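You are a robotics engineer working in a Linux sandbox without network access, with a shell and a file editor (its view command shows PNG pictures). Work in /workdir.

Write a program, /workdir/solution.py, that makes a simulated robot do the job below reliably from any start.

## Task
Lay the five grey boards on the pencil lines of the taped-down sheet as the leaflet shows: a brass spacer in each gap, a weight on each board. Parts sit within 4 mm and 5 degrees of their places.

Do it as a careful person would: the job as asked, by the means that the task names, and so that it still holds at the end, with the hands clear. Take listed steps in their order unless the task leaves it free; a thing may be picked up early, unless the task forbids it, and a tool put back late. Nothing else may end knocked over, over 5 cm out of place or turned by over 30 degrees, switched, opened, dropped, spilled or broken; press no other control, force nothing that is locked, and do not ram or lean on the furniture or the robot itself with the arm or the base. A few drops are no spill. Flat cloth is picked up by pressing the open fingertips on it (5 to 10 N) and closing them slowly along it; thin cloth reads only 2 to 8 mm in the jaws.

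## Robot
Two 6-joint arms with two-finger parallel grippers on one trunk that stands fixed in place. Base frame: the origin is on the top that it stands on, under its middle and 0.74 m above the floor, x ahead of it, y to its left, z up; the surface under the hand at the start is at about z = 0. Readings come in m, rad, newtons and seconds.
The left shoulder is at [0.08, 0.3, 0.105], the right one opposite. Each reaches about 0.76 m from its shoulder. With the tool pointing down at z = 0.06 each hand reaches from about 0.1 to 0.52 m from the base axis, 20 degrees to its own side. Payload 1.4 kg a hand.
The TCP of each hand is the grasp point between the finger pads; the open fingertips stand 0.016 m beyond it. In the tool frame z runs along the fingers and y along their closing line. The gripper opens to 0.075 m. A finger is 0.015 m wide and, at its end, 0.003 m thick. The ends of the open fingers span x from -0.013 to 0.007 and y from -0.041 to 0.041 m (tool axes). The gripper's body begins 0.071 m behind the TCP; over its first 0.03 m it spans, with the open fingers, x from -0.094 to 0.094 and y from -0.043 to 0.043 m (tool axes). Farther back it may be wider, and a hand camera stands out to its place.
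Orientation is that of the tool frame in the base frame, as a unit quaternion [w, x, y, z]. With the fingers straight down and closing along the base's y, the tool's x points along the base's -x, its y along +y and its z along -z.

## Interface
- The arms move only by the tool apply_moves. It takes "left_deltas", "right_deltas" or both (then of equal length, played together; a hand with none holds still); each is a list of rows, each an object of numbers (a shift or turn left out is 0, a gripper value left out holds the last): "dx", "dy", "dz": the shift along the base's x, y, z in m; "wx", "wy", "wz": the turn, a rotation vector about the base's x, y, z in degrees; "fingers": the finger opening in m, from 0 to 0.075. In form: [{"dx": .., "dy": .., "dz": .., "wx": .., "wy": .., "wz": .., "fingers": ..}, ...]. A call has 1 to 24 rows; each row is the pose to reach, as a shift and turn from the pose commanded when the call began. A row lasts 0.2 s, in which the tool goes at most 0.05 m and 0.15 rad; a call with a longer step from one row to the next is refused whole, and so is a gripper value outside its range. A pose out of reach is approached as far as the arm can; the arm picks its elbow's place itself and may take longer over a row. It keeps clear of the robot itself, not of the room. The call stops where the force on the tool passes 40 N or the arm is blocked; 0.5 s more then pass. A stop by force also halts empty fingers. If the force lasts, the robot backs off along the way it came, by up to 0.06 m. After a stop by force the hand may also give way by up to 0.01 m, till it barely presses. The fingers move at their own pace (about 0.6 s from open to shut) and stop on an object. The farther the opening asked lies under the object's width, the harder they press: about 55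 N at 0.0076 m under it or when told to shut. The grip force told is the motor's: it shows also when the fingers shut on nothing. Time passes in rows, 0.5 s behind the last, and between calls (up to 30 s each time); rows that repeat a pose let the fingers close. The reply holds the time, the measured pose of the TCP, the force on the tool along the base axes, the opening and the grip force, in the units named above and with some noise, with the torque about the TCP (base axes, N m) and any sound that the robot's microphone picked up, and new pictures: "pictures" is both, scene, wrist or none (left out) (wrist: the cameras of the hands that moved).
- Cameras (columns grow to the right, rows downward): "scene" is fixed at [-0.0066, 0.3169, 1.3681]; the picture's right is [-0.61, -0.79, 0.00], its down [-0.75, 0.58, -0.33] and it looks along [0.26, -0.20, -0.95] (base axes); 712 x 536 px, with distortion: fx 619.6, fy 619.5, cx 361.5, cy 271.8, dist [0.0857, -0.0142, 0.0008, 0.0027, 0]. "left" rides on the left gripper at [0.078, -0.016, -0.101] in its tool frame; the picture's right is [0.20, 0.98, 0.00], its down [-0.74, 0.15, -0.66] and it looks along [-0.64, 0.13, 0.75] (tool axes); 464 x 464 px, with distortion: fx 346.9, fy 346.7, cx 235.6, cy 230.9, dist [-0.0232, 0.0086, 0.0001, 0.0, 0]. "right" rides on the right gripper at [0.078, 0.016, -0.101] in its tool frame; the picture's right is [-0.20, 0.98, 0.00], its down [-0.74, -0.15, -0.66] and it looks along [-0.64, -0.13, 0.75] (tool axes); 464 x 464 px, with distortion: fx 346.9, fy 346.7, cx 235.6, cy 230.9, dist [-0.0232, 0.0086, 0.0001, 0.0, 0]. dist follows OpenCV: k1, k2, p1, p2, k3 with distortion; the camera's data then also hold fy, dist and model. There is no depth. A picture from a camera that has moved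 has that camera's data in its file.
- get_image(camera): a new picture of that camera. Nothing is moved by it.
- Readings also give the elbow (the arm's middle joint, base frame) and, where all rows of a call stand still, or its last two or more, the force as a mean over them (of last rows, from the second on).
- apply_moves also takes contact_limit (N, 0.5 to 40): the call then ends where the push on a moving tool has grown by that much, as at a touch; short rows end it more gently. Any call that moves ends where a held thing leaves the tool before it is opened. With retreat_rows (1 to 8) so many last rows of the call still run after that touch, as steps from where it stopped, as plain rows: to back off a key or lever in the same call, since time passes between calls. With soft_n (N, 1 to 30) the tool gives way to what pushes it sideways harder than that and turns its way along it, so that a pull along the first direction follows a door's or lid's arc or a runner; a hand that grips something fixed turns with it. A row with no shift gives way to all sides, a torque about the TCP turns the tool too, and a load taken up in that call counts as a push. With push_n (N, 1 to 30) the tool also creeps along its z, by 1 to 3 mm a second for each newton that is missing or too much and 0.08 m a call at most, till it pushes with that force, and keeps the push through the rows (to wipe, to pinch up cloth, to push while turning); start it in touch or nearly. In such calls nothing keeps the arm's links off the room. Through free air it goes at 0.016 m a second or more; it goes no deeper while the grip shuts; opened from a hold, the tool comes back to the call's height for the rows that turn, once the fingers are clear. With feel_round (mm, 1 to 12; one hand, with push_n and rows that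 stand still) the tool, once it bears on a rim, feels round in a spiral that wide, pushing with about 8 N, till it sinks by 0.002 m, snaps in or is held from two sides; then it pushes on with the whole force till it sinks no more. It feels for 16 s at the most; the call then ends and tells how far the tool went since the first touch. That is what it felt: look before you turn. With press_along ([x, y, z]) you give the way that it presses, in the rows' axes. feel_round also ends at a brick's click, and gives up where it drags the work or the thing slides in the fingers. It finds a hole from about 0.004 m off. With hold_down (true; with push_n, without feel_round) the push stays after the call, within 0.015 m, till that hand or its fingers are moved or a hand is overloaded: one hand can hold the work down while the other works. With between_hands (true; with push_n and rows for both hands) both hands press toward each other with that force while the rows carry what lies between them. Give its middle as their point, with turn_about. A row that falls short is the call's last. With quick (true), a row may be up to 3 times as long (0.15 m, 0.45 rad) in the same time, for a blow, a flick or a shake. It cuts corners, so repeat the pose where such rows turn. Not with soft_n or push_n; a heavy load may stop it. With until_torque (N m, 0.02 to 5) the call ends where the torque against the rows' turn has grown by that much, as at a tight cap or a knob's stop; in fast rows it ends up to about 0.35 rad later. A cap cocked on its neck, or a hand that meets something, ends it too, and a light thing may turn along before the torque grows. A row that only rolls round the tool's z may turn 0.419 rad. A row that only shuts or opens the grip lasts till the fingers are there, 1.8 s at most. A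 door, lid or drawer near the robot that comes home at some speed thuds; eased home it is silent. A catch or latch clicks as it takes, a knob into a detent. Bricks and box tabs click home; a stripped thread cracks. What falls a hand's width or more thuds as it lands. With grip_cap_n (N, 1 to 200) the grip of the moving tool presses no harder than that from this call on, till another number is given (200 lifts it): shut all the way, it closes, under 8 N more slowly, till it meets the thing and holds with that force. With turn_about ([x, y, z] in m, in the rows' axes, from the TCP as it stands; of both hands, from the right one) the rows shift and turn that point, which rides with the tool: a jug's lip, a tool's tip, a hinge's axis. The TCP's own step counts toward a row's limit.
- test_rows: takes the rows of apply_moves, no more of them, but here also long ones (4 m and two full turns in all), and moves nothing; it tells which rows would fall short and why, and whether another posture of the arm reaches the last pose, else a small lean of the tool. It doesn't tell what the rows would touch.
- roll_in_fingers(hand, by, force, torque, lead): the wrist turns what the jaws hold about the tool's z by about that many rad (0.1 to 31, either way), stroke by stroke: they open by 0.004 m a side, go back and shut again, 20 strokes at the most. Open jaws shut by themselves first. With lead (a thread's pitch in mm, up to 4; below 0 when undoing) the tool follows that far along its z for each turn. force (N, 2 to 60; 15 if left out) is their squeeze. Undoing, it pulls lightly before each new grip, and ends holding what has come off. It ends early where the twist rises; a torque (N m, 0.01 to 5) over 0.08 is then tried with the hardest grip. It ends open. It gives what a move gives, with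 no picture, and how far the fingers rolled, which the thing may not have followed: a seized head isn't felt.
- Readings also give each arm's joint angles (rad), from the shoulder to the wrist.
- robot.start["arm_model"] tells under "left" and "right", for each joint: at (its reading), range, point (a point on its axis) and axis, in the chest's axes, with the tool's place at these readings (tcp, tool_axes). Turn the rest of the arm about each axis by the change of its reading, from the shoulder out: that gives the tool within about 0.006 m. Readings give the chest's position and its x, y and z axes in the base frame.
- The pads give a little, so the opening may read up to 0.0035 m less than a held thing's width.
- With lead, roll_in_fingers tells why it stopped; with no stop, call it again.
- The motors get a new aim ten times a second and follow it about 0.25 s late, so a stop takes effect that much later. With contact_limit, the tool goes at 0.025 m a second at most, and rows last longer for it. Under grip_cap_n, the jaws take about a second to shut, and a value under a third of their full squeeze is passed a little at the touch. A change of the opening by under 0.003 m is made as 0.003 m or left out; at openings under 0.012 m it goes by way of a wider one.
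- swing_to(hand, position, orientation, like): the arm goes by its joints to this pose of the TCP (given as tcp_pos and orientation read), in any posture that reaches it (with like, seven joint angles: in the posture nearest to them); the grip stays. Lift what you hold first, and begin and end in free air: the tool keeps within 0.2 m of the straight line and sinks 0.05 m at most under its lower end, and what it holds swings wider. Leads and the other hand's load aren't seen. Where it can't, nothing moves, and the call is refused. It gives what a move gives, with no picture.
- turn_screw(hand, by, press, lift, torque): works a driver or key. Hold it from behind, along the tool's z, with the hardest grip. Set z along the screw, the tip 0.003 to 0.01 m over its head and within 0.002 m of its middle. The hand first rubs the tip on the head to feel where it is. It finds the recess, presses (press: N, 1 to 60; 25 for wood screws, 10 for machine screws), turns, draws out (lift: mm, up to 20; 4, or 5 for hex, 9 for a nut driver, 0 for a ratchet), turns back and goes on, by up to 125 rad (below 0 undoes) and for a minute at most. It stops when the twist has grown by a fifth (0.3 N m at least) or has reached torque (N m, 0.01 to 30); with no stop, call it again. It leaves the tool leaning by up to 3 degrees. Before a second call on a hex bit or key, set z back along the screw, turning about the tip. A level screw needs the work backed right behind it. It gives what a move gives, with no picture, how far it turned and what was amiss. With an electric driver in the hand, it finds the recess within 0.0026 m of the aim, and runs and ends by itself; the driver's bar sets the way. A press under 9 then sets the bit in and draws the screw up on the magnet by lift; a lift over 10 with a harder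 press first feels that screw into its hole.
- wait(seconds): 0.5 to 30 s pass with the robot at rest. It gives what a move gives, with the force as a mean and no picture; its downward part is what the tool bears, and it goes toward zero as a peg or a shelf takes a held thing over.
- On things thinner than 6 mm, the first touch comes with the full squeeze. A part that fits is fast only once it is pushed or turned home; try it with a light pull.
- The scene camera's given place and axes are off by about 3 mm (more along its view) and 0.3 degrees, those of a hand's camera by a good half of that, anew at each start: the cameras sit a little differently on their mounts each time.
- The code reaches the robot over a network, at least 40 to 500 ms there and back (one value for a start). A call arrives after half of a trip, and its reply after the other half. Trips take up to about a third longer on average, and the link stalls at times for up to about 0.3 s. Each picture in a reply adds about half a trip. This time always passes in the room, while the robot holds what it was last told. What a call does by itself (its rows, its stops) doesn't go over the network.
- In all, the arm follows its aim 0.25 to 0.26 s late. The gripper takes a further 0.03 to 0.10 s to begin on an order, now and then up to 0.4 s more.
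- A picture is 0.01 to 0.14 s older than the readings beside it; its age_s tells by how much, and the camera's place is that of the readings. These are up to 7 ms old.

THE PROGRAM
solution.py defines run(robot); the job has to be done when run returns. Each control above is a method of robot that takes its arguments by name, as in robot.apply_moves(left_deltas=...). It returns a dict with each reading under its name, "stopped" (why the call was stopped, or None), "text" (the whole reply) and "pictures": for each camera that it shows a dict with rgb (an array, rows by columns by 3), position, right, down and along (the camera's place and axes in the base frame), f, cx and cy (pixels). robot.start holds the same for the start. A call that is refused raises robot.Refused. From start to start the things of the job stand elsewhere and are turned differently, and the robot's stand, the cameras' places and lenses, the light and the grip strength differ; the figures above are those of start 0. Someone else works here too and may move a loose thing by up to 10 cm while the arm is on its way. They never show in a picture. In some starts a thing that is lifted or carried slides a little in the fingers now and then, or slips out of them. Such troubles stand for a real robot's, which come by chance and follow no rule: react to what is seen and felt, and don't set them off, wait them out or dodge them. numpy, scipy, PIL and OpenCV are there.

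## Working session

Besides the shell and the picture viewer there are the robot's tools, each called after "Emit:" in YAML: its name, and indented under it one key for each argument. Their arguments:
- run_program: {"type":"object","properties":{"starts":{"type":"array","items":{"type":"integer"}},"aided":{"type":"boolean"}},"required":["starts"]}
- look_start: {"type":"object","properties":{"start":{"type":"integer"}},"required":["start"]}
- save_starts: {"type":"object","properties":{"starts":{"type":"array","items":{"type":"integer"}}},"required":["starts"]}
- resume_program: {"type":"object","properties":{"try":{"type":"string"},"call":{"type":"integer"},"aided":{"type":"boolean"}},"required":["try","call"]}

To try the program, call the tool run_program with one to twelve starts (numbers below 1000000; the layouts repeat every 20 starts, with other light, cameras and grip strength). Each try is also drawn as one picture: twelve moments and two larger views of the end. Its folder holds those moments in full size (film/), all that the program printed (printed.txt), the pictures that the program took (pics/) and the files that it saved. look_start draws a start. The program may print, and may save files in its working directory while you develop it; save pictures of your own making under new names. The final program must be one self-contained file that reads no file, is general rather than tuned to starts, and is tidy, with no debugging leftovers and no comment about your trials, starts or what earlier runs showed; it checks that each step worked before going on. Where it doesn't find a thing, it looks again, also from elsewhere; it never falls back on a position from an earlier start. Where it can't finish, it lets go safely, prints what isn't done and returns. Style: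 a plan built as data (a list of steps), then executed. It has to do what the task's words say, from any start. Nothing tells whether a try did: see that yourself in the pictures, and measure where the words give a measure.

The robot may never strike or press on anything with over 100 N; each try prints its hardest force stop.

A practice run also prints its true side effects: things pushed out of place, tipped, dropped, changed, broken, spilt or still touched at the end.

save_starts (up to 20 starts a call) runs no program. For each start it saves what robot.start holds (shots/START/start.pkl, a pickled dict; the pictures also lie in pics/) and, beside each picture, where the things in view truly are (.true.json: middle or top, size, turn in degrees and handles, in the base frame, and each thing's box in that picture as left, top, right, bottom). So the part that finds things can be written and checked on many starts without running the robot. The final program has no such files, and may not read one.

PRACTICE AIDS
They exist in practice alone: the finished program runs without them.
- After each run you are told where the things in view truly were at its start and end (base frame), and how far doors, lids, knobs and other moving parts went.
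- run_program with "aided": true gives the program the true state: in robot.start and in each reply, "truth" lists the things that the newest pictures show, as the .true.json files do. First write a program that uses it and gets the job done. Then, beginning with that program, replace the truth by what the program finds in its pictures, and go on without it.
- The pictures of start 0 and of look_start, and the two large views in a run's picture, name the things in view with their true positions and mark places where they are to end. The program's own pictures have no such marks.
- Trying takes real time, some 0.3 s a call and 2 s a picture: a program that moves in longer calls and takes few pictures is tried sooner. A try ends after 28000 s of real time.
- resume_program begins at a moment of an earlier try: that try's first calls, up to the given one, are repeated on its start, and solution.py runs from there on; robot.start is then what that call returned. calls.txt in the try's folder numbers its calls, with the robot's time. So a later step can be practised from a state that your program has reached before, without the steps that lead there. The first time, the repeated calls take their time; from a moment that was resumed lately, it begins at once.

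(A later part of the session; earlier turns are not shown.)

```bash
cd /workdir && cat src/p3_room.py src/p6_look.py
```

```text
# ---------------------------------------------------------------- shapes

@dataclass
class Solid:
    """An upright box or cylinder in a thing's frame; `size` is x, y (or diameter) and height."""
    size: tuple
    bottom: float = 0.0
    round: bool = False
    stuff: str = ""
    bevel: float = 0.0

    @cached_property
    def corners(self):
        x, y, height = self.size
        ring = (about(Z, np.arange(24) * 15 * DEG) @ X * x / 2 if self.round
                else grid([-x / 2, x / 2], [-y / 2, y / 2], [0]))
        return np.vstack([ring + self.bottom * Z, ring + (self.bottom + height) * Z])

    @cached_property
    def kernel(self):
        """The corners of what is left when the surface is taken off as deep as the bevel."""
        return Solid(np.array(self.size) - 2 * self.bevel, self.bottom + self.bevel, self.round).corners

    def distance(self, points):
        beyond = np.abs(points - (self.bottom + self.size[2] / 2) * Z) - np.array(self.size) / 2
        if self.round:
            beyond[..., :2] = (length(points[..., :2]) - self.size[0] / 2)[..., None] - [0, 1]
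        return length(np.maximum(beyond, 0)) + np.minimum(beyond.max(-1), 0)


# Cross-sections of a finger: tool z, inner and outer face (from the pad), back and front edge.
FINGER = np.array([[16, 0, 3.2, -7.5, 6.5], [-13, 0.5, 8.5, -25, 6.5],
                   [-50, 3, 27, -68, 6], [-66, 4, 28, -88, 6]]) * MM
# Balls round the rest of the hand: tool x, y, z and radius.
HAND_BALLS = np.vstack([
    grid([-0.079, -0.056, -0.032, -0.009], np.linspace(-0.035, 0.035, 4), [-0.083], [0.016]),
    grid([-0.044], [0], [-0.115, -0.145, -0.175], [0.036]),
    [[0.02, 0, -0.112, 0.02], [0.05, 0, -0.112, 0.02]],
    grid([0.086], [-0.016, 0.016], [-0.11], [0.022])])


def finger_hulls(width):
    """Corners of convex pieces that make up the two fingers."""
    for sign in (-1, 1):
        sections = [grid([back, front], sign * (width / 2 + np.array([inner, outer])), [z])
                    for z, inner, outer, back, front in FINGER]
        yield from (np.vstack(pair) for pair in zip(sections, sections[1:]))


def hand_balls(width):
    """Balls (x, y, z, radius) on the hand; the farther from the tips, the more margin."""
    balls = [HAND_BALLS]
    for z in np.array([16, 7, -3, -13, -25, -37, -50, -66]) * MM:
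        inner, outer, back, front = (np.interp(-z, -FINGER[:, 0], c) for c in FINGER.T[1:])
        across = np.linspace(back, front, int((front - back) / 0.016) + 2)
        faces = width / 2 + np.array([inner, outer])
        balls.append(grid(across, np.r_[-faces, faces], [z], [0.04 * (FINGER[0, 0] - z)]))
    return np.vstack(balls)


def balls_on(hulls):
    """Points (x, y, z, 0) on the corners of hulls and midway between them."""
    corners = [hull[::len(hull) // 16 + 1] for hull in hulls]
    points = np.vstack([(hull[:, None] + hull)[np.triu_indices(len(hull))] / 2 for hull in corners])
    cells = np.unique(np.rint(points / 0.012), axis=0, return_index=True)[1]
    return np.c_[points[cells], np.zeros(len(cells))]


# ---------------------------------------------------------------- the room

SHEET_HEIGHT, PAPER, MAT = 0.012, 0.29, 0.32
MAT_BLOCK = Solid((MAT, MAT, 0.1), -0.1)
# The table's edges as seen from the sheet; walls and shelves may stand at the far and left ones.
TABLE_NEAR, TABLE_FAR, TABLE_LEFT = -0.44, 0.375, 0.55
WALL_BLOCK = Solid((2, 2, 2), -1)
STAND_POST = Solid((0.1, 0.1, 1.4), round=True)
ARM_COLUMN = Solid((0.11, 0.11, 0.15), round=True)
CELL, ROOM_CORNER, ROOM_CELLS = 0.01, np.array([-0.15, -0.75, 0.055]), (105, 151, 30)
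LOW_CLUTTER, TALL_CLUTTER = 0.13, 0.3
TOUCH = 1000


class Room:
    """What the arms have to keep clear of: known things, and space not yet seen to be free."""

    def __init__(self, sheet, arms):
        self.sheet, self.things = sheet, []
        self.fixed = [(sheet, MAT_BLOCK), (np.eye(4), STAND_POST)]
        self.fixed += [(sheet @ shift(TABLE_FAR + 1, 0, 0), WALL_BLOCK),
                       (sheet @ shift(0, TABLE_LEFT + 1.02, 0), WALL_BLOCK)]
        self.fixed += [(arm.foot, ARM_COLUMN) for arm in arms]
        cells = ROOM_CORNER + CELL * grid(*map(np.arange, ROOM_CELLS))
        beyond = carried(inverse(sheet), cells)[:, 0] > MAT / 2
        low = cells[:, 2] < np.where(beyond, TALL_CLUTTER, LOW_CLUTTER)
        self.full = (low & (self.ground(cells) == 0)).reshape(ROOM_CELLS)

    def ground(self, points):
        """The height of the table or the sheet under points."""
        return SHEET_HEIGHT * (np.abs(carried(inverse(self.sheet), points)[..., :2]).max(-1) < MAT / 2)

    def clear_away(self, free):
        """Take cells out of the unseen space, and with them all that would float above them."""
        self.full[self.full] = ~free
        self.full = np.logical_and.accumulate(self.full, axis=2)
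        self.__dict__.pop("depth", None)

    @property
    def unseen(self):
        return ROOM_CORNER + CELL * np.argwhere(self.full)

    @cached_property
    def depth(self):
        """How deep each cell lies in unseen space (below zero: how far from it)."""
        return CELL * np.where(self.full, ndimage.distance_transform_edt(self.full) - 0.5,
                               0.5 - ndimage.distance_transform_edt(~self.full))

    def clearance(self, points, ignore=None):
        """How far points keep from the table and from all that is known."""
        solids = self.fixed + [(thing.pose, solid) for thing in self.things
                               if thing is not ignore for solid in thing.kind.solids]
        least = points[..., 2].copy()
        low, high = points.min(-2), points.max(-2)
        for frame, solid in solids:
            place = frame[:3, 3]
            near = length(place - np.clip(place, low, high)) < length(solid.size) + 0.06
            away = solid.distance(carried(inverse(frame), points[near]))
            least[near] = np.minimum(least[near], away)
        return least

    def intrusion(self, points, radii):
        """How far sets of balls reach into unseen space, with a margin."""
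        cells = np.moveaxis((points - ROOM_CORNER) / CELL, -1, 0)
        depth = ndimage.map_coordinates(self.depth, cells, order=1, mode="nearest")
        under = np.maximum(ROOM_CORNER[2] - 0.03 - points[..., 2], 0)
        return np.maximum(depth - under + radii + 0.006, 0).max(-1)

    def risk(self, arm, joints, width, load=None, ignore=None, margin=0.02, floor=0.0):
        """A cost for each of some postures; it is over TOUCH where the arm would touch something."""
        hand = hand_balls(width)
        balls = hand if load is None else np.vstack([hand, load])
        places = carried(arm.stand(arm.errors), forward(arm.side, joints + arm.errors[0])[1])
        shoulder, elbow, knuckle = (places[:, None, i] for i in (1, 2, 3))
        points = carried(arm.tool_at(joints), balls[:, :3])
        share = np.clip(((points - shoulder) * (elbow - shoulder)).sum(-1) / UPPER_ARM ** 2, 0, 1)
        own = (length(points - shoulder - share[..., None] * (elbow - shoulder)) - balls[:, 3]).min(1)
        forearm = knuckle + np.array([0, 0.2, 0.4])[:, None] * (elbow - knuckle)
        points, radii = np.hstack([points, forearm]), np.r_[balls[:, 3], [0.04] * 3]
        away = self.clearance(points, ignore) - radii
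        tips = np.r_[balls[:, 2] > -0.02, [False] * 3]
        gaps = np.stack([away[:, tips].min(1) / (0.4 * margin), away[:, ~tips].min(1) / margin,
                         (own - 0.04) / 0.035])
        lowness = np.maximum(floor - (points[..., 2] - radii).min(1), 0)
        return ((20 * np.clip(1 - gaps, 0, 2) ** 2).sum(0) + TOUCH * (gaps.min(0) < 0)
                + 1000 * (self.intrusion(points, radii) + lowness))


# ---------------------------------------------------------------- ways through the room

def raised(arm, joints, rise):
    """A posture above this one; the tool tilts and draws in as far as reach demands."""
    tool = arm.tool_at(joints)
    out = unit((tool[:3, 3] - arm.foot[:3, 3]) * [1, 1, 0])
    tilt, back = grid(np.arange(0, 61, 6) * DEG, np.arange(0, 0.16, 0.02)).T
    steps = np.hstack([np.outer(tilt, np.cross(out, Z)), rise * Z - np.outer(back, out)])
    postures, room = arm.solve(nudged(tool, steps))
    return postures[np.argmin(tilt + 8 * back + 100 * (room < 0.05))] if room.max() > 0.05 else joints


def best_way(room, arm, goal, width):
    """The lowest clear path of joint readings to a posture, and its cost."""
    load = balls_on(arm.holding.hulls(inverse(arm.tool))) if arm.holding else None
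    ends = np.array([arm.joints, goal])
    heights = arm.tool_at(ends)[:, 2, 3]

    def risk(joints):
        return room.risk(arm, joints, width, load, arm.holding, floor=0.05)

    at_ends, options = risk(ends), []
    for level in (0, 0.085, 0.115, 0.15, 0.2, 0.26, 0.33):
        if level and level <= heights.min():
            continue
        above = [raised(arm, joints, level - height) if level > height else joints
                 for joints, height in zip(ends, heights)]
        for detour in ([], [rest_posture(arm, 20 * DEG)]):
            corners = np.array([ends[0], above[0], *detour, above[1], goal])
            samples = np.vstack([np.linspace(a, b, int(np.abs(b - a).max() / 0.04) + 2)
                                 for a, b in zip(corners, corners[1:])])
            risks = risk(samples)
            excused = at_ends * np.exp(-(length(samples[:, None] - ends) / 0.25) ** 4)
            excess = np.maximum(risks - excused.max(1), 0).max()
            steps = length(np.diff(corners, axis=0))
            options.append((excess + risks.mean() + 10 * level + 5 * len(detour), corners[1:][steps > 0]))
            if excess < 5:
                break
        if options[-1][0] < 10 * level + 1:
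            break
    return min(options, key=lambda option: option[0])


def travel(room, arm, goal, fingers=None):
    cost, path = best_way(room, arm, goal, max(arm.width, fingers or 0))
    if cost > 0.9 * TOUCH:
        raise Trouble(f"the {arm.name} arm has no clear way")
    if len(path):
        arm.follow(path, fingers=fingers)


def rest_posture(arm, bearing=75 * DEG):
    """The arm drawn in, with the hand high and turned out to its own side."""
    outward = about(Z, bearing * arm.side)
    return backward(arm.side, pose(outward @ about(Y, -25 * DEG) @ DOWN, outward @ [0.2, 0, 0.23]))[0]


# ---------------------------------------------------------------- looking

GAZE_ANGLE = 21 * DEG
GAZE = about(Y, -GAZE_ANGLE) @ Z  # from the camera past the fingertips, in tool axes
SIGHTINGS = 10


def gazes(arm, targets, distances, bearings, slants, twists=(0,)):
    """Reachable postures that show points from these distances, bearings, slants and twists.

    The bearing is reckoned from the way out of the arm's foot, the slant from straight down.
    """
    index, distance, bearing, slant, twist = grid(range(len(targets)), distances, bearings, slants, twists).T
    target = np.asarray(targets)[index.astype(int)]
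    out = target - arm.foot[:3, 3]
    hand = (about(Z, np.arctan2(out[:, 1], out[:, 0]) + bearing * DEG)
            @ about(Y, GAZE_ANGLE - slant * DEG) @ DOWN @ about(GAZE, twist * DEG))
    place = target - distance[:, None] * (hand @ GAZE) - hand @ arm.mount()[:3, 3]
    joints, room = arm.solve(pose(hand, place))
    return joints[room > 0.08]


def calibrate(room, arm):
    """Learn an arm's errors from the pencil lines, seen from postures far apart."""
    joints = gazes(arm, [room.sheet[:3, 3]], (0.25, 0.3, 0.36, 0.42), range(-60, 61, 20),
                   range(25, 61, 8), range(-90, 91, 30))
    risks = room.risk(arm, joints, WIDEST, margin=0.08)
    joints = joints[risks < risks.min() + 2]
    novelty, whites = 3 - 0.1 * length(joints - joints.mean(0)), []
    chance = np.random.default_rng(0)
    for _ in range(2 * SIGHTINGS):
        goal = joints[novelty.argmax()]
        novelty = np.minimum(novelty, length((joints - goal) * [1.5, 1, 1, 1, 1, 0.6]))
        travel(room, arm, goal)
        view = hand_view(arm)
        draws = chance.multivariate_normal(arm.errors.ravel(), arm.doubt,
                                           6 if len(arm.sightings) > 3 else 40)
        guesses = [view.camera @ inverse(arm.camera_at(arm.joints, 0, errors.reshape(-1, 6)))
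                   @ room.sheet for errors in draws]
        seen = fit_lines(view, [room.sheet] + guesses)
        if seen is not None:
            arm.calibrate(room.sheet @ inverse(seen) @ view.camera)
            whites.append(paper_white(view, seen))
        if len(arm.sightings) == SIGHTINGS:
            arm.white, arm.sight = np.median(whites, axis=0), view.but(camera=np.eye(4))
            return
    raise Trouble(f"the {arm.name} hand could not make out the pencil lines")


def park(room, arm):
    if length(arm.joints - rest_posture(arm)) > 0.1:
        travel(room, arm, rest_posture(arm), WIDEST)


def survey(room, arm, spots, needs, distances, chance):
    """Views that show spots from several sides, as often as each needs; `needs` is used up."""
    targets = chance.choice(len(spots), 90, p=needs / needs.sum())
    targets = spots[targets] + chance.normal(0, 0.015, (90, 3)) * [1, 1, 0]
    joints = gazes(arm, targets, distances, (-45, -20, 5, 30) + chance.uniform(0, 15, 4), (18, 32, 46, 58))
    cameras = arm.tool_at(joints) @ arm.mount()
    rays = spots + 0.02 * Z - cameras[:, None, :3, 3]
    sight = arm.sight.shows(rays @ cameras[:, :3, :3])
    rays, away = unit(rays), length(rays)
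    worth = sight * np.minimum(distances[-1] / away, 1) ** 2 * np.clip(-1.5 * rays[..., 2], 0, 1)
    views = []
    while len(joints) and len(views) < 16:
        gains = np.minimum(worth, needs).sum(1)
        best = np.argsort(-gains)[:60]
        gains = gains[best] / (1 + room.risk(arm, joints[best], WIDEST, margin=0.04) / 3)
        if gains.max() < 2:
            break
        chosen = best[gains.argmax()]
        travel(room, arm, joints[chosen], WIDEST)
        views.append(hand_view(arm))
        carve(room, views[-1])
        needs -= np.minimum(worth[chosen], needs)
        worth *= np.minimum(length(rays - rays[chosen]) / 0.35, 1) ** (worth[chosen] > 0)
    return views


def look_round(room, arms, spots, needs, distances, chance):
    """Survey spots, each with the nearer arm, and take stock of what is there."""
    away = np.array([length(spots - arm.foot[:3, 3]) + 0.08 * arm.side for arm in arms])
    views = []
    for index, arm in enumerate(arms):
        own = needs * (away.argmin(0) == index)
        if own.sum() > 0.15 * min(needs.sum(), 50):
            park(room, arms[1 - index])
            views += survey(room, arm, spots, own, distances, chance)
    take_stock(room, views, spots[needs > 0])


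def search(room, arms, kinds, thorough, chance):
    """Look for things of some kinds wherever the scene camera shows that they might be."""
    for arm in arms:
        park(room, arm)
    scene = scene_view(arms[0].robot, room.sheet)
    carve(room, scene)
    scene = scene.past(room.things)
    spots = carried(room.sheet, grid(np.arange(TABLE_NEAR + 0.02, TABLE_FAR - 0.01, 0.03),
                                     np.arange(TABLE_LEFT - 0.04, -0.75, -0.03), [-SHEET_HEIGHT]))
    away = np.min([length(spots - arm.foot[:3, 3]) for arm in arms], axis=0)
    spots = spots[(away > 0.08) & (away < 0.72) & (spots[:, 0] > -0.08) & (spots[:, 1] > -0.62)]
    patches = spots[:, None] + grid(*[np.linspace(-0.018, 0.018, 7)] * 2, [0.02])
    likely = scene.shows(patches, np.any([scene.stuff[kind.stuff] for kind in kinds], 0)).mean(1) > 0.08
    hidden = scene.shows(patches, ~scene.stuff["table"]).mean(1) > 0.3
    needs = np.where(likely, 1.8, hidden * (0.8 if thorough else 0.0))
    if needs.any():
        look_round(room, arms, spots, needs, (0.26, 0.33), chance)


def sight(room, arm):
    """A view from the hand, and the pose that takes true places to those the arm reckons with.

    Over the sheet, the pencil lines and the laid boards tell where the camera truly is.
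    """
    view = hand_view(arm)
    if not room.ground(arm.tool[:3, 3]) and not view.shows(room.sheet[:3, 3]):
        return view.but(doubt=0.7 * MM), np.eye(4)
    bare = view.past(room.things)
    boards = [(thing, *unblocked(room, [view], thing)) for thing in room.things if thing.laid and thing.flat]

    def measure(sheet, radius):
        pixels = max(view.pixels_for(radius, arm.tool[:3, 3]), 2.0)
        parts = [line_misses(bare, sheet, round(pixels))]
        for board, own in boards:
            frame = sheet @ inverse(room.sheet) @ board.pose
            parts.append(outline_misses(own, board.kind, frame, round(pixels), sheet[:3, 3])[:3])
        slopes, misses, found = (np.concatenate(column) for column in zip(*parts))
        return slopes, misses, trusted(misses, found, pixels)

    radii = np.array([3.5, 3, 2, 1.5, 0, 0, 0]) * MM
    drift = refine(room.sheet, measure, [0.3 * DEG] * 3 + [1.5 * MM] * 3, radii)[0] @ inverse(room.sheet)
    return view.but(camera=inverse(drift) @ view.camera, doubt=0.25 * MM), drift


def vantages(room, arm, thing, tool):
    """Two postures that show a thing well from different sides; the second is near a tool pose."""
    back, tilt, swing = grid((0.03, 0.055, 0.08, 0.11), np.arange(-24, 37, 12) * DEG,
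                             np.arange(-24, 25, 12) * DEG).T
    out = unit((thing.middle - arm.foot[:3, 3]) * [1, 1, 0])
    rotations = turn(np.outer(tilt, np.cross(out, Z)) + np.outer(swing, out))
    tools = turned(tool @ shift(np.outer(-back, Z)), tool[:3, 3], rotations)
    joints, slack = arm.solve(tools)
    cameras = tools @ arm.mount()
    rays = unit(thing.middle - cameras[:, :3, 3])
    shown = arm.sight.shows(carried(inverse(cameras), balls_on(thing.hulls())[:, :3])).mean(1)
    facing = np.abs(rays @ thing.pose[:3, 2]) if thing.kind.stuff == "card" else 1
    costs = (room.risk(arm, joints, WIDEST) + TOUCH * (slack < 0.04) + 15 * (1 - shown)
             + 40 * np.maximum(0.45 - facing, 0) + 50 * back + 6 * np.hypot(tilt, swing))
    near = costs.argmin()
    far = (costs - 40 * back + 40 * np.maximum(0.3 - length(rays - rays[near]), 0)).argmin()
    return joints[[far, near]]


def locate(room, arm, thing, tool, reach=0.015):
    """Measure a thing closely from near a tool pose; gives the drift of the last look."""
    views, thing.laid = [], False
    for joints in vantages(room, arm, thing, tool):
        travel(room, arm, joints, WIDEST)
        view, drift = sight(room, arm)
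        views.append(view)
    views[-1].doubt = 0.1 * MM
    frame, borne = fit(thing, unblocked(room, views, thing), rest_spread(thing.kind), reach)
    if borne < 0.5:
        raise Trouble(f"the {thing.kind.name} is not where it was thought to be")
    thing.pose = frame
    return drift
```

```bash
cd /workdir && cat src/p7_plan.py src/p8_handle.py
```

```text
# ---------------------------------------------------------------- choosing how to move a thing

APPROACH, LIFT, RELAY_COST = 0.028, 0.022, 12
TIP_HALF_WIDTH = 7.2 * MM


@dataclass(eq=False)
class Grip:
    """A tool pose in a thing's frame, the width between the pads and the opening to come with."""
    tool: np.ndarray
    width: float
    opening: float
    cost: float


def from_above(point, lowest, yaw, pitch):
    """A tool pose aimed at a point, with the fingertips reaching down to a given height."""
    rotation = about(Z, yaw * DEG) @ about(Y, -pitch * DEG) @ DOWN
    tips = grid(FINGER[0, 3:], [0], FINGER[0, :1]) @ rotation[2]
    return pose(rotation, point + rotation[:, 2] * (lowest - point[2] - tips.min()) / rotation[2, 2])


def side_grips(kind, point, width, lowest):
    """Grips for a thing that lies on its side."""
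    rest = kind.rests[-1]
    return [Grip(inverse(rest) @ from_above(carried(rest, point), lowest, yaw, pitch), width,
                 min(width + 0.022, WIDEST), 6 + (pitch / 25) ** 2)
            for yaw in (-90, 90) for pitch in range(-45, 46, 15)]


def weight_grips(kind):
    by_knob = [Grip(from_above(0.04 * Z, 0.03, 0, pitch), 0.018, 0.04, (pitch / 25) ** 2)
               for pitch in (-45, -30, -15, 0, 10, 20, 30, 38, 45, 50, 55, 60)]
    return by_knob + side_grips(kind, 0.016 * Z, kind.solids[0].size[0], 0.006)


def spacer_grips():
    ways = [(0, 0.012, 0.04, 0), (0, 0.012, 0.028, 3), (90, 0.026, 0.048, 1)]
    lowest = {pitch: np.interp(pitch, [35, 52], [0.008, 0.013])
              for pitch in (-40, -28, -18, -9, 0, 9, 18, 28, 36, 43, 48, 52)}
    square = [Grip(from_above(0.018 * Z, low, yaw, pitch), width, opening, cost + (pitch / 25) ** 2)
              for yaw, width, opening, cost in ways for pitch, low in lowest.items()]
    askew = [Grip(from_above(0.018 * Z, lowest[pitch], yaw, pitch), 0.02, 0.048,
                  20 + 20 * abs(np.sin(2 * yaw * DEG)))
             for yaw in (-75, -60, -45, -30, -15, 15, 30, 45, 60, 75) for pitch in (43, 48, 52)]
    return square + askew + side_grips(SPACER, 0.0175 * Z, 0.026, 0.002)


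def edge_grips():
    return [Grip(from_above(along * X, -0.005, 0, pitch), WALL_HEIGHT, 0.066,
                 (pitch / 15) ** 2 + (along / 0.015) ** 2)
            for along in (-0.03, -0.015, 0, 0.015, 0.03) for pitch in range(-30, 41, 10)]


def face_grips():
    return [Grip(pose(about(Z, lean * DEG) @ about(X, (90 + askew) * DEG), [along, FLOOR_SIZE[1] / 2 - 0.003, 0]),
                 BOARD, 0.04, (lean / 25) ** 2 + (along / 0.02) ** 2 + abs(askew))
            for along in np.linspace(-0.048, 0.048, 5) for lean in range(-50, 51, 10) for askew in (-4, 0, 4)]


def pushing_grips(kind, outward):
    """Both fingertips on the ground, touching the edge of a flat board that faces some way.

    They stand nearly upright, for slanting fingers would ride up on the board.
    """
    half, span = np.abs([outward, np.cross(outward, Z)]) @ kind.solids[0].size * [0.5, 1]
    opening, grips = min(span - 0.014, WIDEST), []
    for flip, pitch in ((0, 0), (0, 7), (0, 14), (0, 20), (180, 0), (180, 4)):
        tool = from_above(0 * X, -BOARD / 2, np.arctan2(outward[1], outward[0]) / DEG + flip, pitch)
        tip = carried(tool, FINGER[0, 0] * Z)
        grips.append(Grip(shift((half + TIP_HALF_WIDTH - tip @ outward) * outward) @ tool,
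                          opening, opening, (pitch / 12) ** 2 + flip / 60))
    return grips


def fitting(kind, grips):
    """The grips in which the open hand is clear of the thing itself."""
    def away(grip):
        points = carried(grip.tool, hand_balls(grip.opening)[:, :3])
        return min(solid.distance(points).min() for solid in kind.solids)

    return [grip for grip in grips if away(grip) > 0.001]


GRIPS = {kind: fitting(kind, grips) for kind, grips in [
    (LARGE_WEIGHT, weight_grips(LARGE_WEIGHT)), (SMALL_WEIGHT, weight_grips(SMALL_WEIGHT)),
    (SPACER, spacer_grips()), (LONG_WALL, edge_grips()), (SHORT_WALL, edge_grips()), (FLOOR, face_grips())]}


def access(room, arm, tools, openings, thing):
    """What it costs an arm to come in to tool poses and to rise from them."""
    tools = shift(0, 0, 0.006 * (thing.kind.stuff == "card")) @ tools
    inner, outer, upper = (arm.solve(frames) for frames in
                           (tools, tools @ shift(0, 0, -APPROACH), shift(0, 0, LIFT) @ tools))
    slack = np.min([inner[1], outer[1], upper[1]], axis=0)
    costs, openings = np.full(slack.shape, np.inf), np.broadcast_to(openings, slack.shape)
    for opening in np.unique(openings[slack > 0.015]):
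        chosen = (slack > 0.015) & (openings == opening)
        risks = [room.risk(arm, joints[chosen], opening, ignore=thing) for joints, _ in (inner, outer)]
        costs[chosen] = np.maximum(*risks) + 0.3 / slack[chosen]
    return np.where(costs < TOUCH, costs, np.inf)


def grip_costs(room, arm, thing, frames, grips, letting_go=False):
    """For each pose of a thing and each grip, the least cost and the tool pose that has it."""
    tools = (np.asarray(frames)[:, None] @ thing.kind.symmetries)[:, :, None] @ [g.tool for g in grips]
    if letting_go:
        costs = access(room, arm, tools, [release_opening(thing.kind, g.width) for g in grips], thing)
    else:
        costs = access(room, arm, tools, [g.opening for g in grips], thing)
        costs += [g.cost for g in grips]
    best = costs.argmin(1)[:, None]
    return costs.min(1), np.take_along_axis(tools, best[..., None, None], 1)[:, 0]


def release_opening(kind, width):
    return min(width + (0.005 if kind.stuff == "card" else 0.01), WIDEST)


def set_downs(kind, goal, exact=True):
    """Poses in which a thing may be let go so that it comes to lie at a goal, with their costs.

    The floor board is set on one edge; what is only parked may rock upright by itself.
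    """
    if kind is FLOOR:
        rims = [goal[:3, :3] @ (way * [*FLOOR_SIZE, 0]) / 2 for way in (X, Y, -X, -Y)]
        tilts = [(rim, angle) for rim in rims for angle in (24, 30)]
    elif kind is SPACER and not exact and goal[2, 2] > 0.9:
        tilts = [(goal[:3, 1] * sign * 0.006, angle) for sign, angle in ((1, 0), (1, 25), (-1, 25))]
    else:
        return goal[None], np.zeros(1)
    frames = [turned(goal, goal[:3, 3] + rim, about(unit(np.cross(Z, rim)), angle * DEG)) for rim, angle in tilts]
    return np.array(frames), np.array([angle / 4 for _, angle in tilts])


def drop_costs(room, arm, thing, goal, grips, exact=True):
    frames, extra = set_downs(thing.kind, goal, exact)
    return (grip_costs(room, arm, thing, frames, grips, True)[0] + extra[:, None]).min(0)


def relay_spots(room, thing, lying):
    """Free places on the corners of the sheet, where a thing can be parked and taken anew."""
    yaws = range(0, 360, 45) if lying else range(0, 180, 30 if thing.kind is SPACER else 180)
    spots = pose(place=grid([-0.108, 0.108], [-0.105, 0.105], [0]))[:, None] @ pose(about(Z, np.array(yaws) * DEG))
    others = [other.middle for other in room.things if other is not thing and not other.laid]
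    return [spot @ thing.kind.rests[-lying] for spot in room.sheet @ spots.reshape(-1, 4, 4)
            if all(length(middle - spot[:3, 3]) > 0.075 for middle in others)]


@dataclass
class Move:
    """Which arm takes which thing how, and where it puts it; `final` unless it is only parked."""
    cost: float
    arm: Arm
    thing: Thing
    grip: Grip
    tool: np.ndarray
    goal: np.ndarray
    final: bool


def best_move(room, arms, things, goal, whim):
    """The easiest way to bring one of some like things to a goal, or nearer to it.

    `whim(count)` gives small chance costs, so that what went wrong is not tried again and again.
    """
    model, moves = things[0], []
    grips = GRIPS[model.kind]
    picks = {(arm, thing): grip_costs(room, arm, thing, [thing.pose], grips) for arm in arms for thing in things}
    to_go = {arm: np.full(len(grips), np.inf) for arm in arms}

    def offer(target, further):
        for arm in arms:
            drops = drop_costs(room, arm, model, target, grips, target is goal) + further
            to_go[arm] = np.minimum(to_go[arm], drops)
            for thing in things:
                costs, tools = picks[arm, thing]
                total = costs[0] + drops + whim(len(grips))
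                best = total.argmin()
                moves.append(Move(total[best], arm, thing, grips[best], tools[0, best], target, target is goal))

    offer(goal, 0)
    ideal = min(costs.min() for costs, _ in picks.values()) + min(costs.min() for costs in to_go.values())
    for lying, bearable in ((0, ideal + RELAY_COST), (1, 80)):
        if model.kind.stuff != "card" and min(move.cost for move in moves) > bearable and ideal < np.inf:
            spots = relay_spots(room, model, lying)
            onward = [(grip_costs(room, arm, model, spots, grips)[0] + to_go[arm]).min(1) for arm in arms]
            onward = np.min(onward, axis=0) + RELAY_COST
            for index in np.argsort(onward)[:np.isfinite(onward).sum()]:
                offer(spots[index], onward[index])
    move = min(moves, key=lambda move: move.cost)
    if move.cost == np.inf:
        raise Trouble(f"no way was found to move a {model.kind.name}")
    return move


# ---------------------------------------------------------------- handling things

SQUEEZE = {LARGE_WEIGHT: 40, SMALL_WEIGHT: 30, SPACER: 30, FLOOR: 20, LONG_WALL: 10, SHORT_WALL: 10}
PRESS = 2 * MM  # the arm gives by about a millimetre for each newton
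RUN_UP = 0.006


def fingertips(tool, width):
    """The corners of the two fingertips."""
    return carried(tool, grid(FINGER[0, 3:], [-width / 2 - FINGER[0, 2], width / 2 + FINGER[0, 2]], FINGER[0, :1]))


def above_ground(room, tool, width, least):
    """The tool pose, raised as far as needed to keep the fingertips so high over the ground."""
    tips = fingertips(tool, width)
    return shift(0, 0, max((room.ground(tips) + least - tips[:, 2]).max(), 0)) @ tool


def come_in(room, arm, tool, opening, aim):
    """Bring the open fingers in along a tool pose, and end with an aim at or below it."""
    travel(room, arm, arm.postures(tool @ shift(0, 0, -APPROACH)), opening)
    arm.settle(tool @ shift(0, 0, -0.014), 2.5 * MM)
    arm.ease(line(arm.tool, aim, 0.003), shake=1.3, rest=4)
    if length(difference(tool, arm.tool)[3:]) > 0.007:
        raise Trouble(f"the {arm.name} fingers met something")


def pick(room, move):
    arm, thing, grip = move.arm, move.thing, move.grip
    grasp = inverse(thing.pose) @ move.tool
    drift = locate(room, arm, thing, move.tool)
    tool = drift @ thing.pose @ grasp
    come_in(room, arm, above_ground(room, tool, grip.opening, 0), grip.opening,
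            above_ground(room, tool, grip.opening, -2 * MM))
    held = inverse(arm.tool) @ drift @ thing.pose
    arm.grip(0, grip_cap_n=SQUEEZE[thing.kind])
    if not 0.5 * grip.width - 0.004 < arm.width < 1.4 * grip.width + 0.004:
        raise Trouble(f"the fingers did not get hold of the {thing.kind.name}")
    arm.holding, arm.held = thing, shift(0, (inverse(grasp) - held)[1, 3], 0) @ held
    arm.ease(line(arm.tool, shift(0, 0, LIFT) @ arm.tool, 0.004), shake=1.0, rest=0)


def check_hold(room, arm, view, drift, chance):
    """Measure how the thing sits in the fingers; it may have slid."""
    thing, view = arm.holding, view.but(camera=drift @ view.camera, doubt=0.05 * MM)
    spread = np.array([2 * DEG] * 3 + [2 * MM] * 3)
    frame, borne = fit(thing, [view], spread, 0.005)
    for _ in range(20 * (borne < 0.6)):
        slid = nudged(arm.tool, chance.normal(0, [0.2] * 3 + [0.004] * 3)) @ arm.held
        other, better = fit(Thing(thing.kind, slid), [view], 5 * spread, 0.01)
        if better > borne + 0.05:
            frame, borne = other, better
    if borne < 0.35:
        raise Trouble(f"the {thing.kind.name} does not show in the fingers")
    arm.held, thing.pose = inverse(arm.tool) @ frame, frame


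def release_pose(room, arm, goal, exact):
    """The best tool pose in which to let go of the held thing."""
    thing = arm.holding
    frames, extra = set_downs(thing.kind, goal, exact)
    tools = frames[:, None] @ thing.kind.symmetries @ inverse(arm.held)
    costs = access(room, arm, tools, release_opening(thing.kind, arm.width), thing) + extra[:, None]
    costs += 2 * length(difference(tools, arm.tool)[..., :3]) / (1 + 20 * length(goal[:3, 3] - thing.middle))
    if costs.min() == np.inf:
        raise Trouble(f"the {thing.kind.name} cannot be set down as it is held")
    return tools[np.unravel_index(costs.argmin(), costs.shape)]


def put(room, arm, goal, exact, chance):
    """Set the held thing down and withdraw; gives the tool pose in which it was let go."""
    thing, drift = arm.holding, np.eye(4)
    travel(room, arm, raised(arm, arm.postures(release_pose(room, arm, goal, exact)), 0.035))
    if thing.kind is not FLOOR:
        view, drift = sight(room, arm)
        check_hold(room, arm, view, drift, chance)
    tool = release_pose(room, arm, goal, exact)
    if length(difference(tool, arm.tool)[:3]) > 15 * DEG:
        travel(room, arm, raised(arm, arm.postures(tool), 0.035))
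    arm.settle(shift(0, 0, 0.009) @ drift @ above_ground(room, tool, arm.width, 0))
    if thing.kind is not FLOOR:
        view, drift = sight(room, arm)
        check_hold(room, arm, view, drift, chance)
        tool = release_pose(room, arm, goal, exact)
    tool = drift @ above_ground(room, shift(0, 0, -1.5 * MM) @ tool, arm.width, 0.5 * MM)
    over = shift(0, 0, arm.tool[2, 3] - tool[2, 3]) @ tool
    arm.ease([over, over, *line(over, tool, 0.0015)], shake=1.3, rest=5)
    let_go(room, arm)
    thing.pose = goal if exact else inverse(drift) @ thing.pose
    return tool


def let_go(room, arm):
    thing, arm.holding = arm.holding, None
    arm.relax()
    if thing.kind is FLOOR and abs(arm.tool[2, 1]) > 0.5:
        slip_out(room, arm)
    else:
        arm.grip(release_opening(thing.kind, arm.width + 0.001))
        arm.glide(arm.tool @ shift(0, 0, -APPROACH), 0.006)


def slip_out(room, arm):
    """Lower the floor board's near edge on the lower finger, and draw that out from under it."""
    tool = arm.tool
    arm.glide(above_ground(room, tool, WIDEST, 2 * MM), fingers=WIDEST)
    arm.grip(WIDEST)
    tips = fingertips(tool, WIDEST)
    tip, ahead = tips[tips[:, 2].argmin()], unit(tool[:3, 2] * [1, 1, 0])
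    pitched = turned(tool, tip, about(np.cross(Z, ahead), np.array([20, 14, 8, 0]) * DEG))
    pitched = pitched[np.argmax(arm.solve(shift(0, 0, 0.02) @ pitched)[1] > 0.03)]
    pitched = above_ground(room, shift(0, 0, -0.02) @ pitched, WIDEST, 2 * MM)
    arm.glide(pitched)
    arm.glide(shift(-0.03 * ahead) @ pitched, 0.008)
    arm.glide(shift(-0.035 * ahead + 0.025 * Z) @ pitched)


def nearest_like(thing, goal):
    """Of the poses that look the same as the thing's, the one nearest to a goal."""
    frames = thing.pose @ thing.kind.symmetries
    return frames[length(difference(frames, goal)[:, :3]).argmin()]


def best_push(room, arms, thing, goal, whim):
    """The arm, the grip and the pose to push a flat board to, on its way to a goal.

    A board that has little way to go but is askew is pushed past its goal, to be pushed back.
    """
    off = difference(inverse(goal) @ thing.pose, np.eye(4))
    runway, pushes = abs(off[2]) * 0.2, []
    for outward in (X, Y, -X, -Y):
        way = max(off[3:] @ outward, (runway + off[3:] @ outward) / 2)
        end = goal @ shift(off[3:] * [1, 1, 0] - way * outward)
        grips = pushing_grips(thing.kind, outward)
        tools = np.array([thing.pose @ shift(RUN_UP * outward), end])[:, None] @ [g.tool for g in grips]
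        tips = fingertips(shift(0, 0, 1.5 * MM) @ tools[0], grips[0].opening)
        blocked = room.clearance(tips, thing).min(-1) < 0.5 * MM
        for arm in arms:
            costs = access(room, arm, tools, grips[0].opening, thing).sum(0) + TOUCH * blocked
            costs += [grip.cost for grip in grips] + whim(len(grips)) - 40 * np.sqrt(max(way, 0) / MM)
            pushes.append((costs.min() + TOUCH * (way < 0.4 * MM), arm, grips[costs.argmin()], outward, end))
    return min(pushes, key=lambda push: push[0])


def push(room, arm, thing, grip, outward, end):
    """Push a flat board by one edge with both fingertips; gives the tool pose at the end."""
    drift = locate(room, arm, thing, thing.pose @ grip.tool)
    start = drift @ thing.pose @ shift(RUN_UP * outward) @ grip.tool
    come_in(room, arm, start, grip.opening, shift(0, 0, -PRESS) @ start)
    target, ahead = drift @ end @ grip.tool, -end[:3, :3] @ outward
    last, aim = shift(0, 0, -PRESS) @ start, shift(-MM * ahead - PRESS * Z) @ target
    for _ in range(6):
        arm.ease(line(last, aim, 0.002), shake=1.0, rest=4)
        rest = difference(target, arm.tool) * [0, 0, 1, 1, 1, 0]
        if rest[3:] @ ahead < 0.4 * MM:
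            break
        last, aim = aim, nudged(aim, 0.8 * rest)
    reached = inverse(drift) @ arm.tool
    arm.glide(shift(-0.004 * ahead + 0.003 * Z) @ arm.tool, 0.003)
    arm.glide(arm.tool @ shift(0, 0, -APPROACH), 0.006)
    thing.pose = end
    return reached
```

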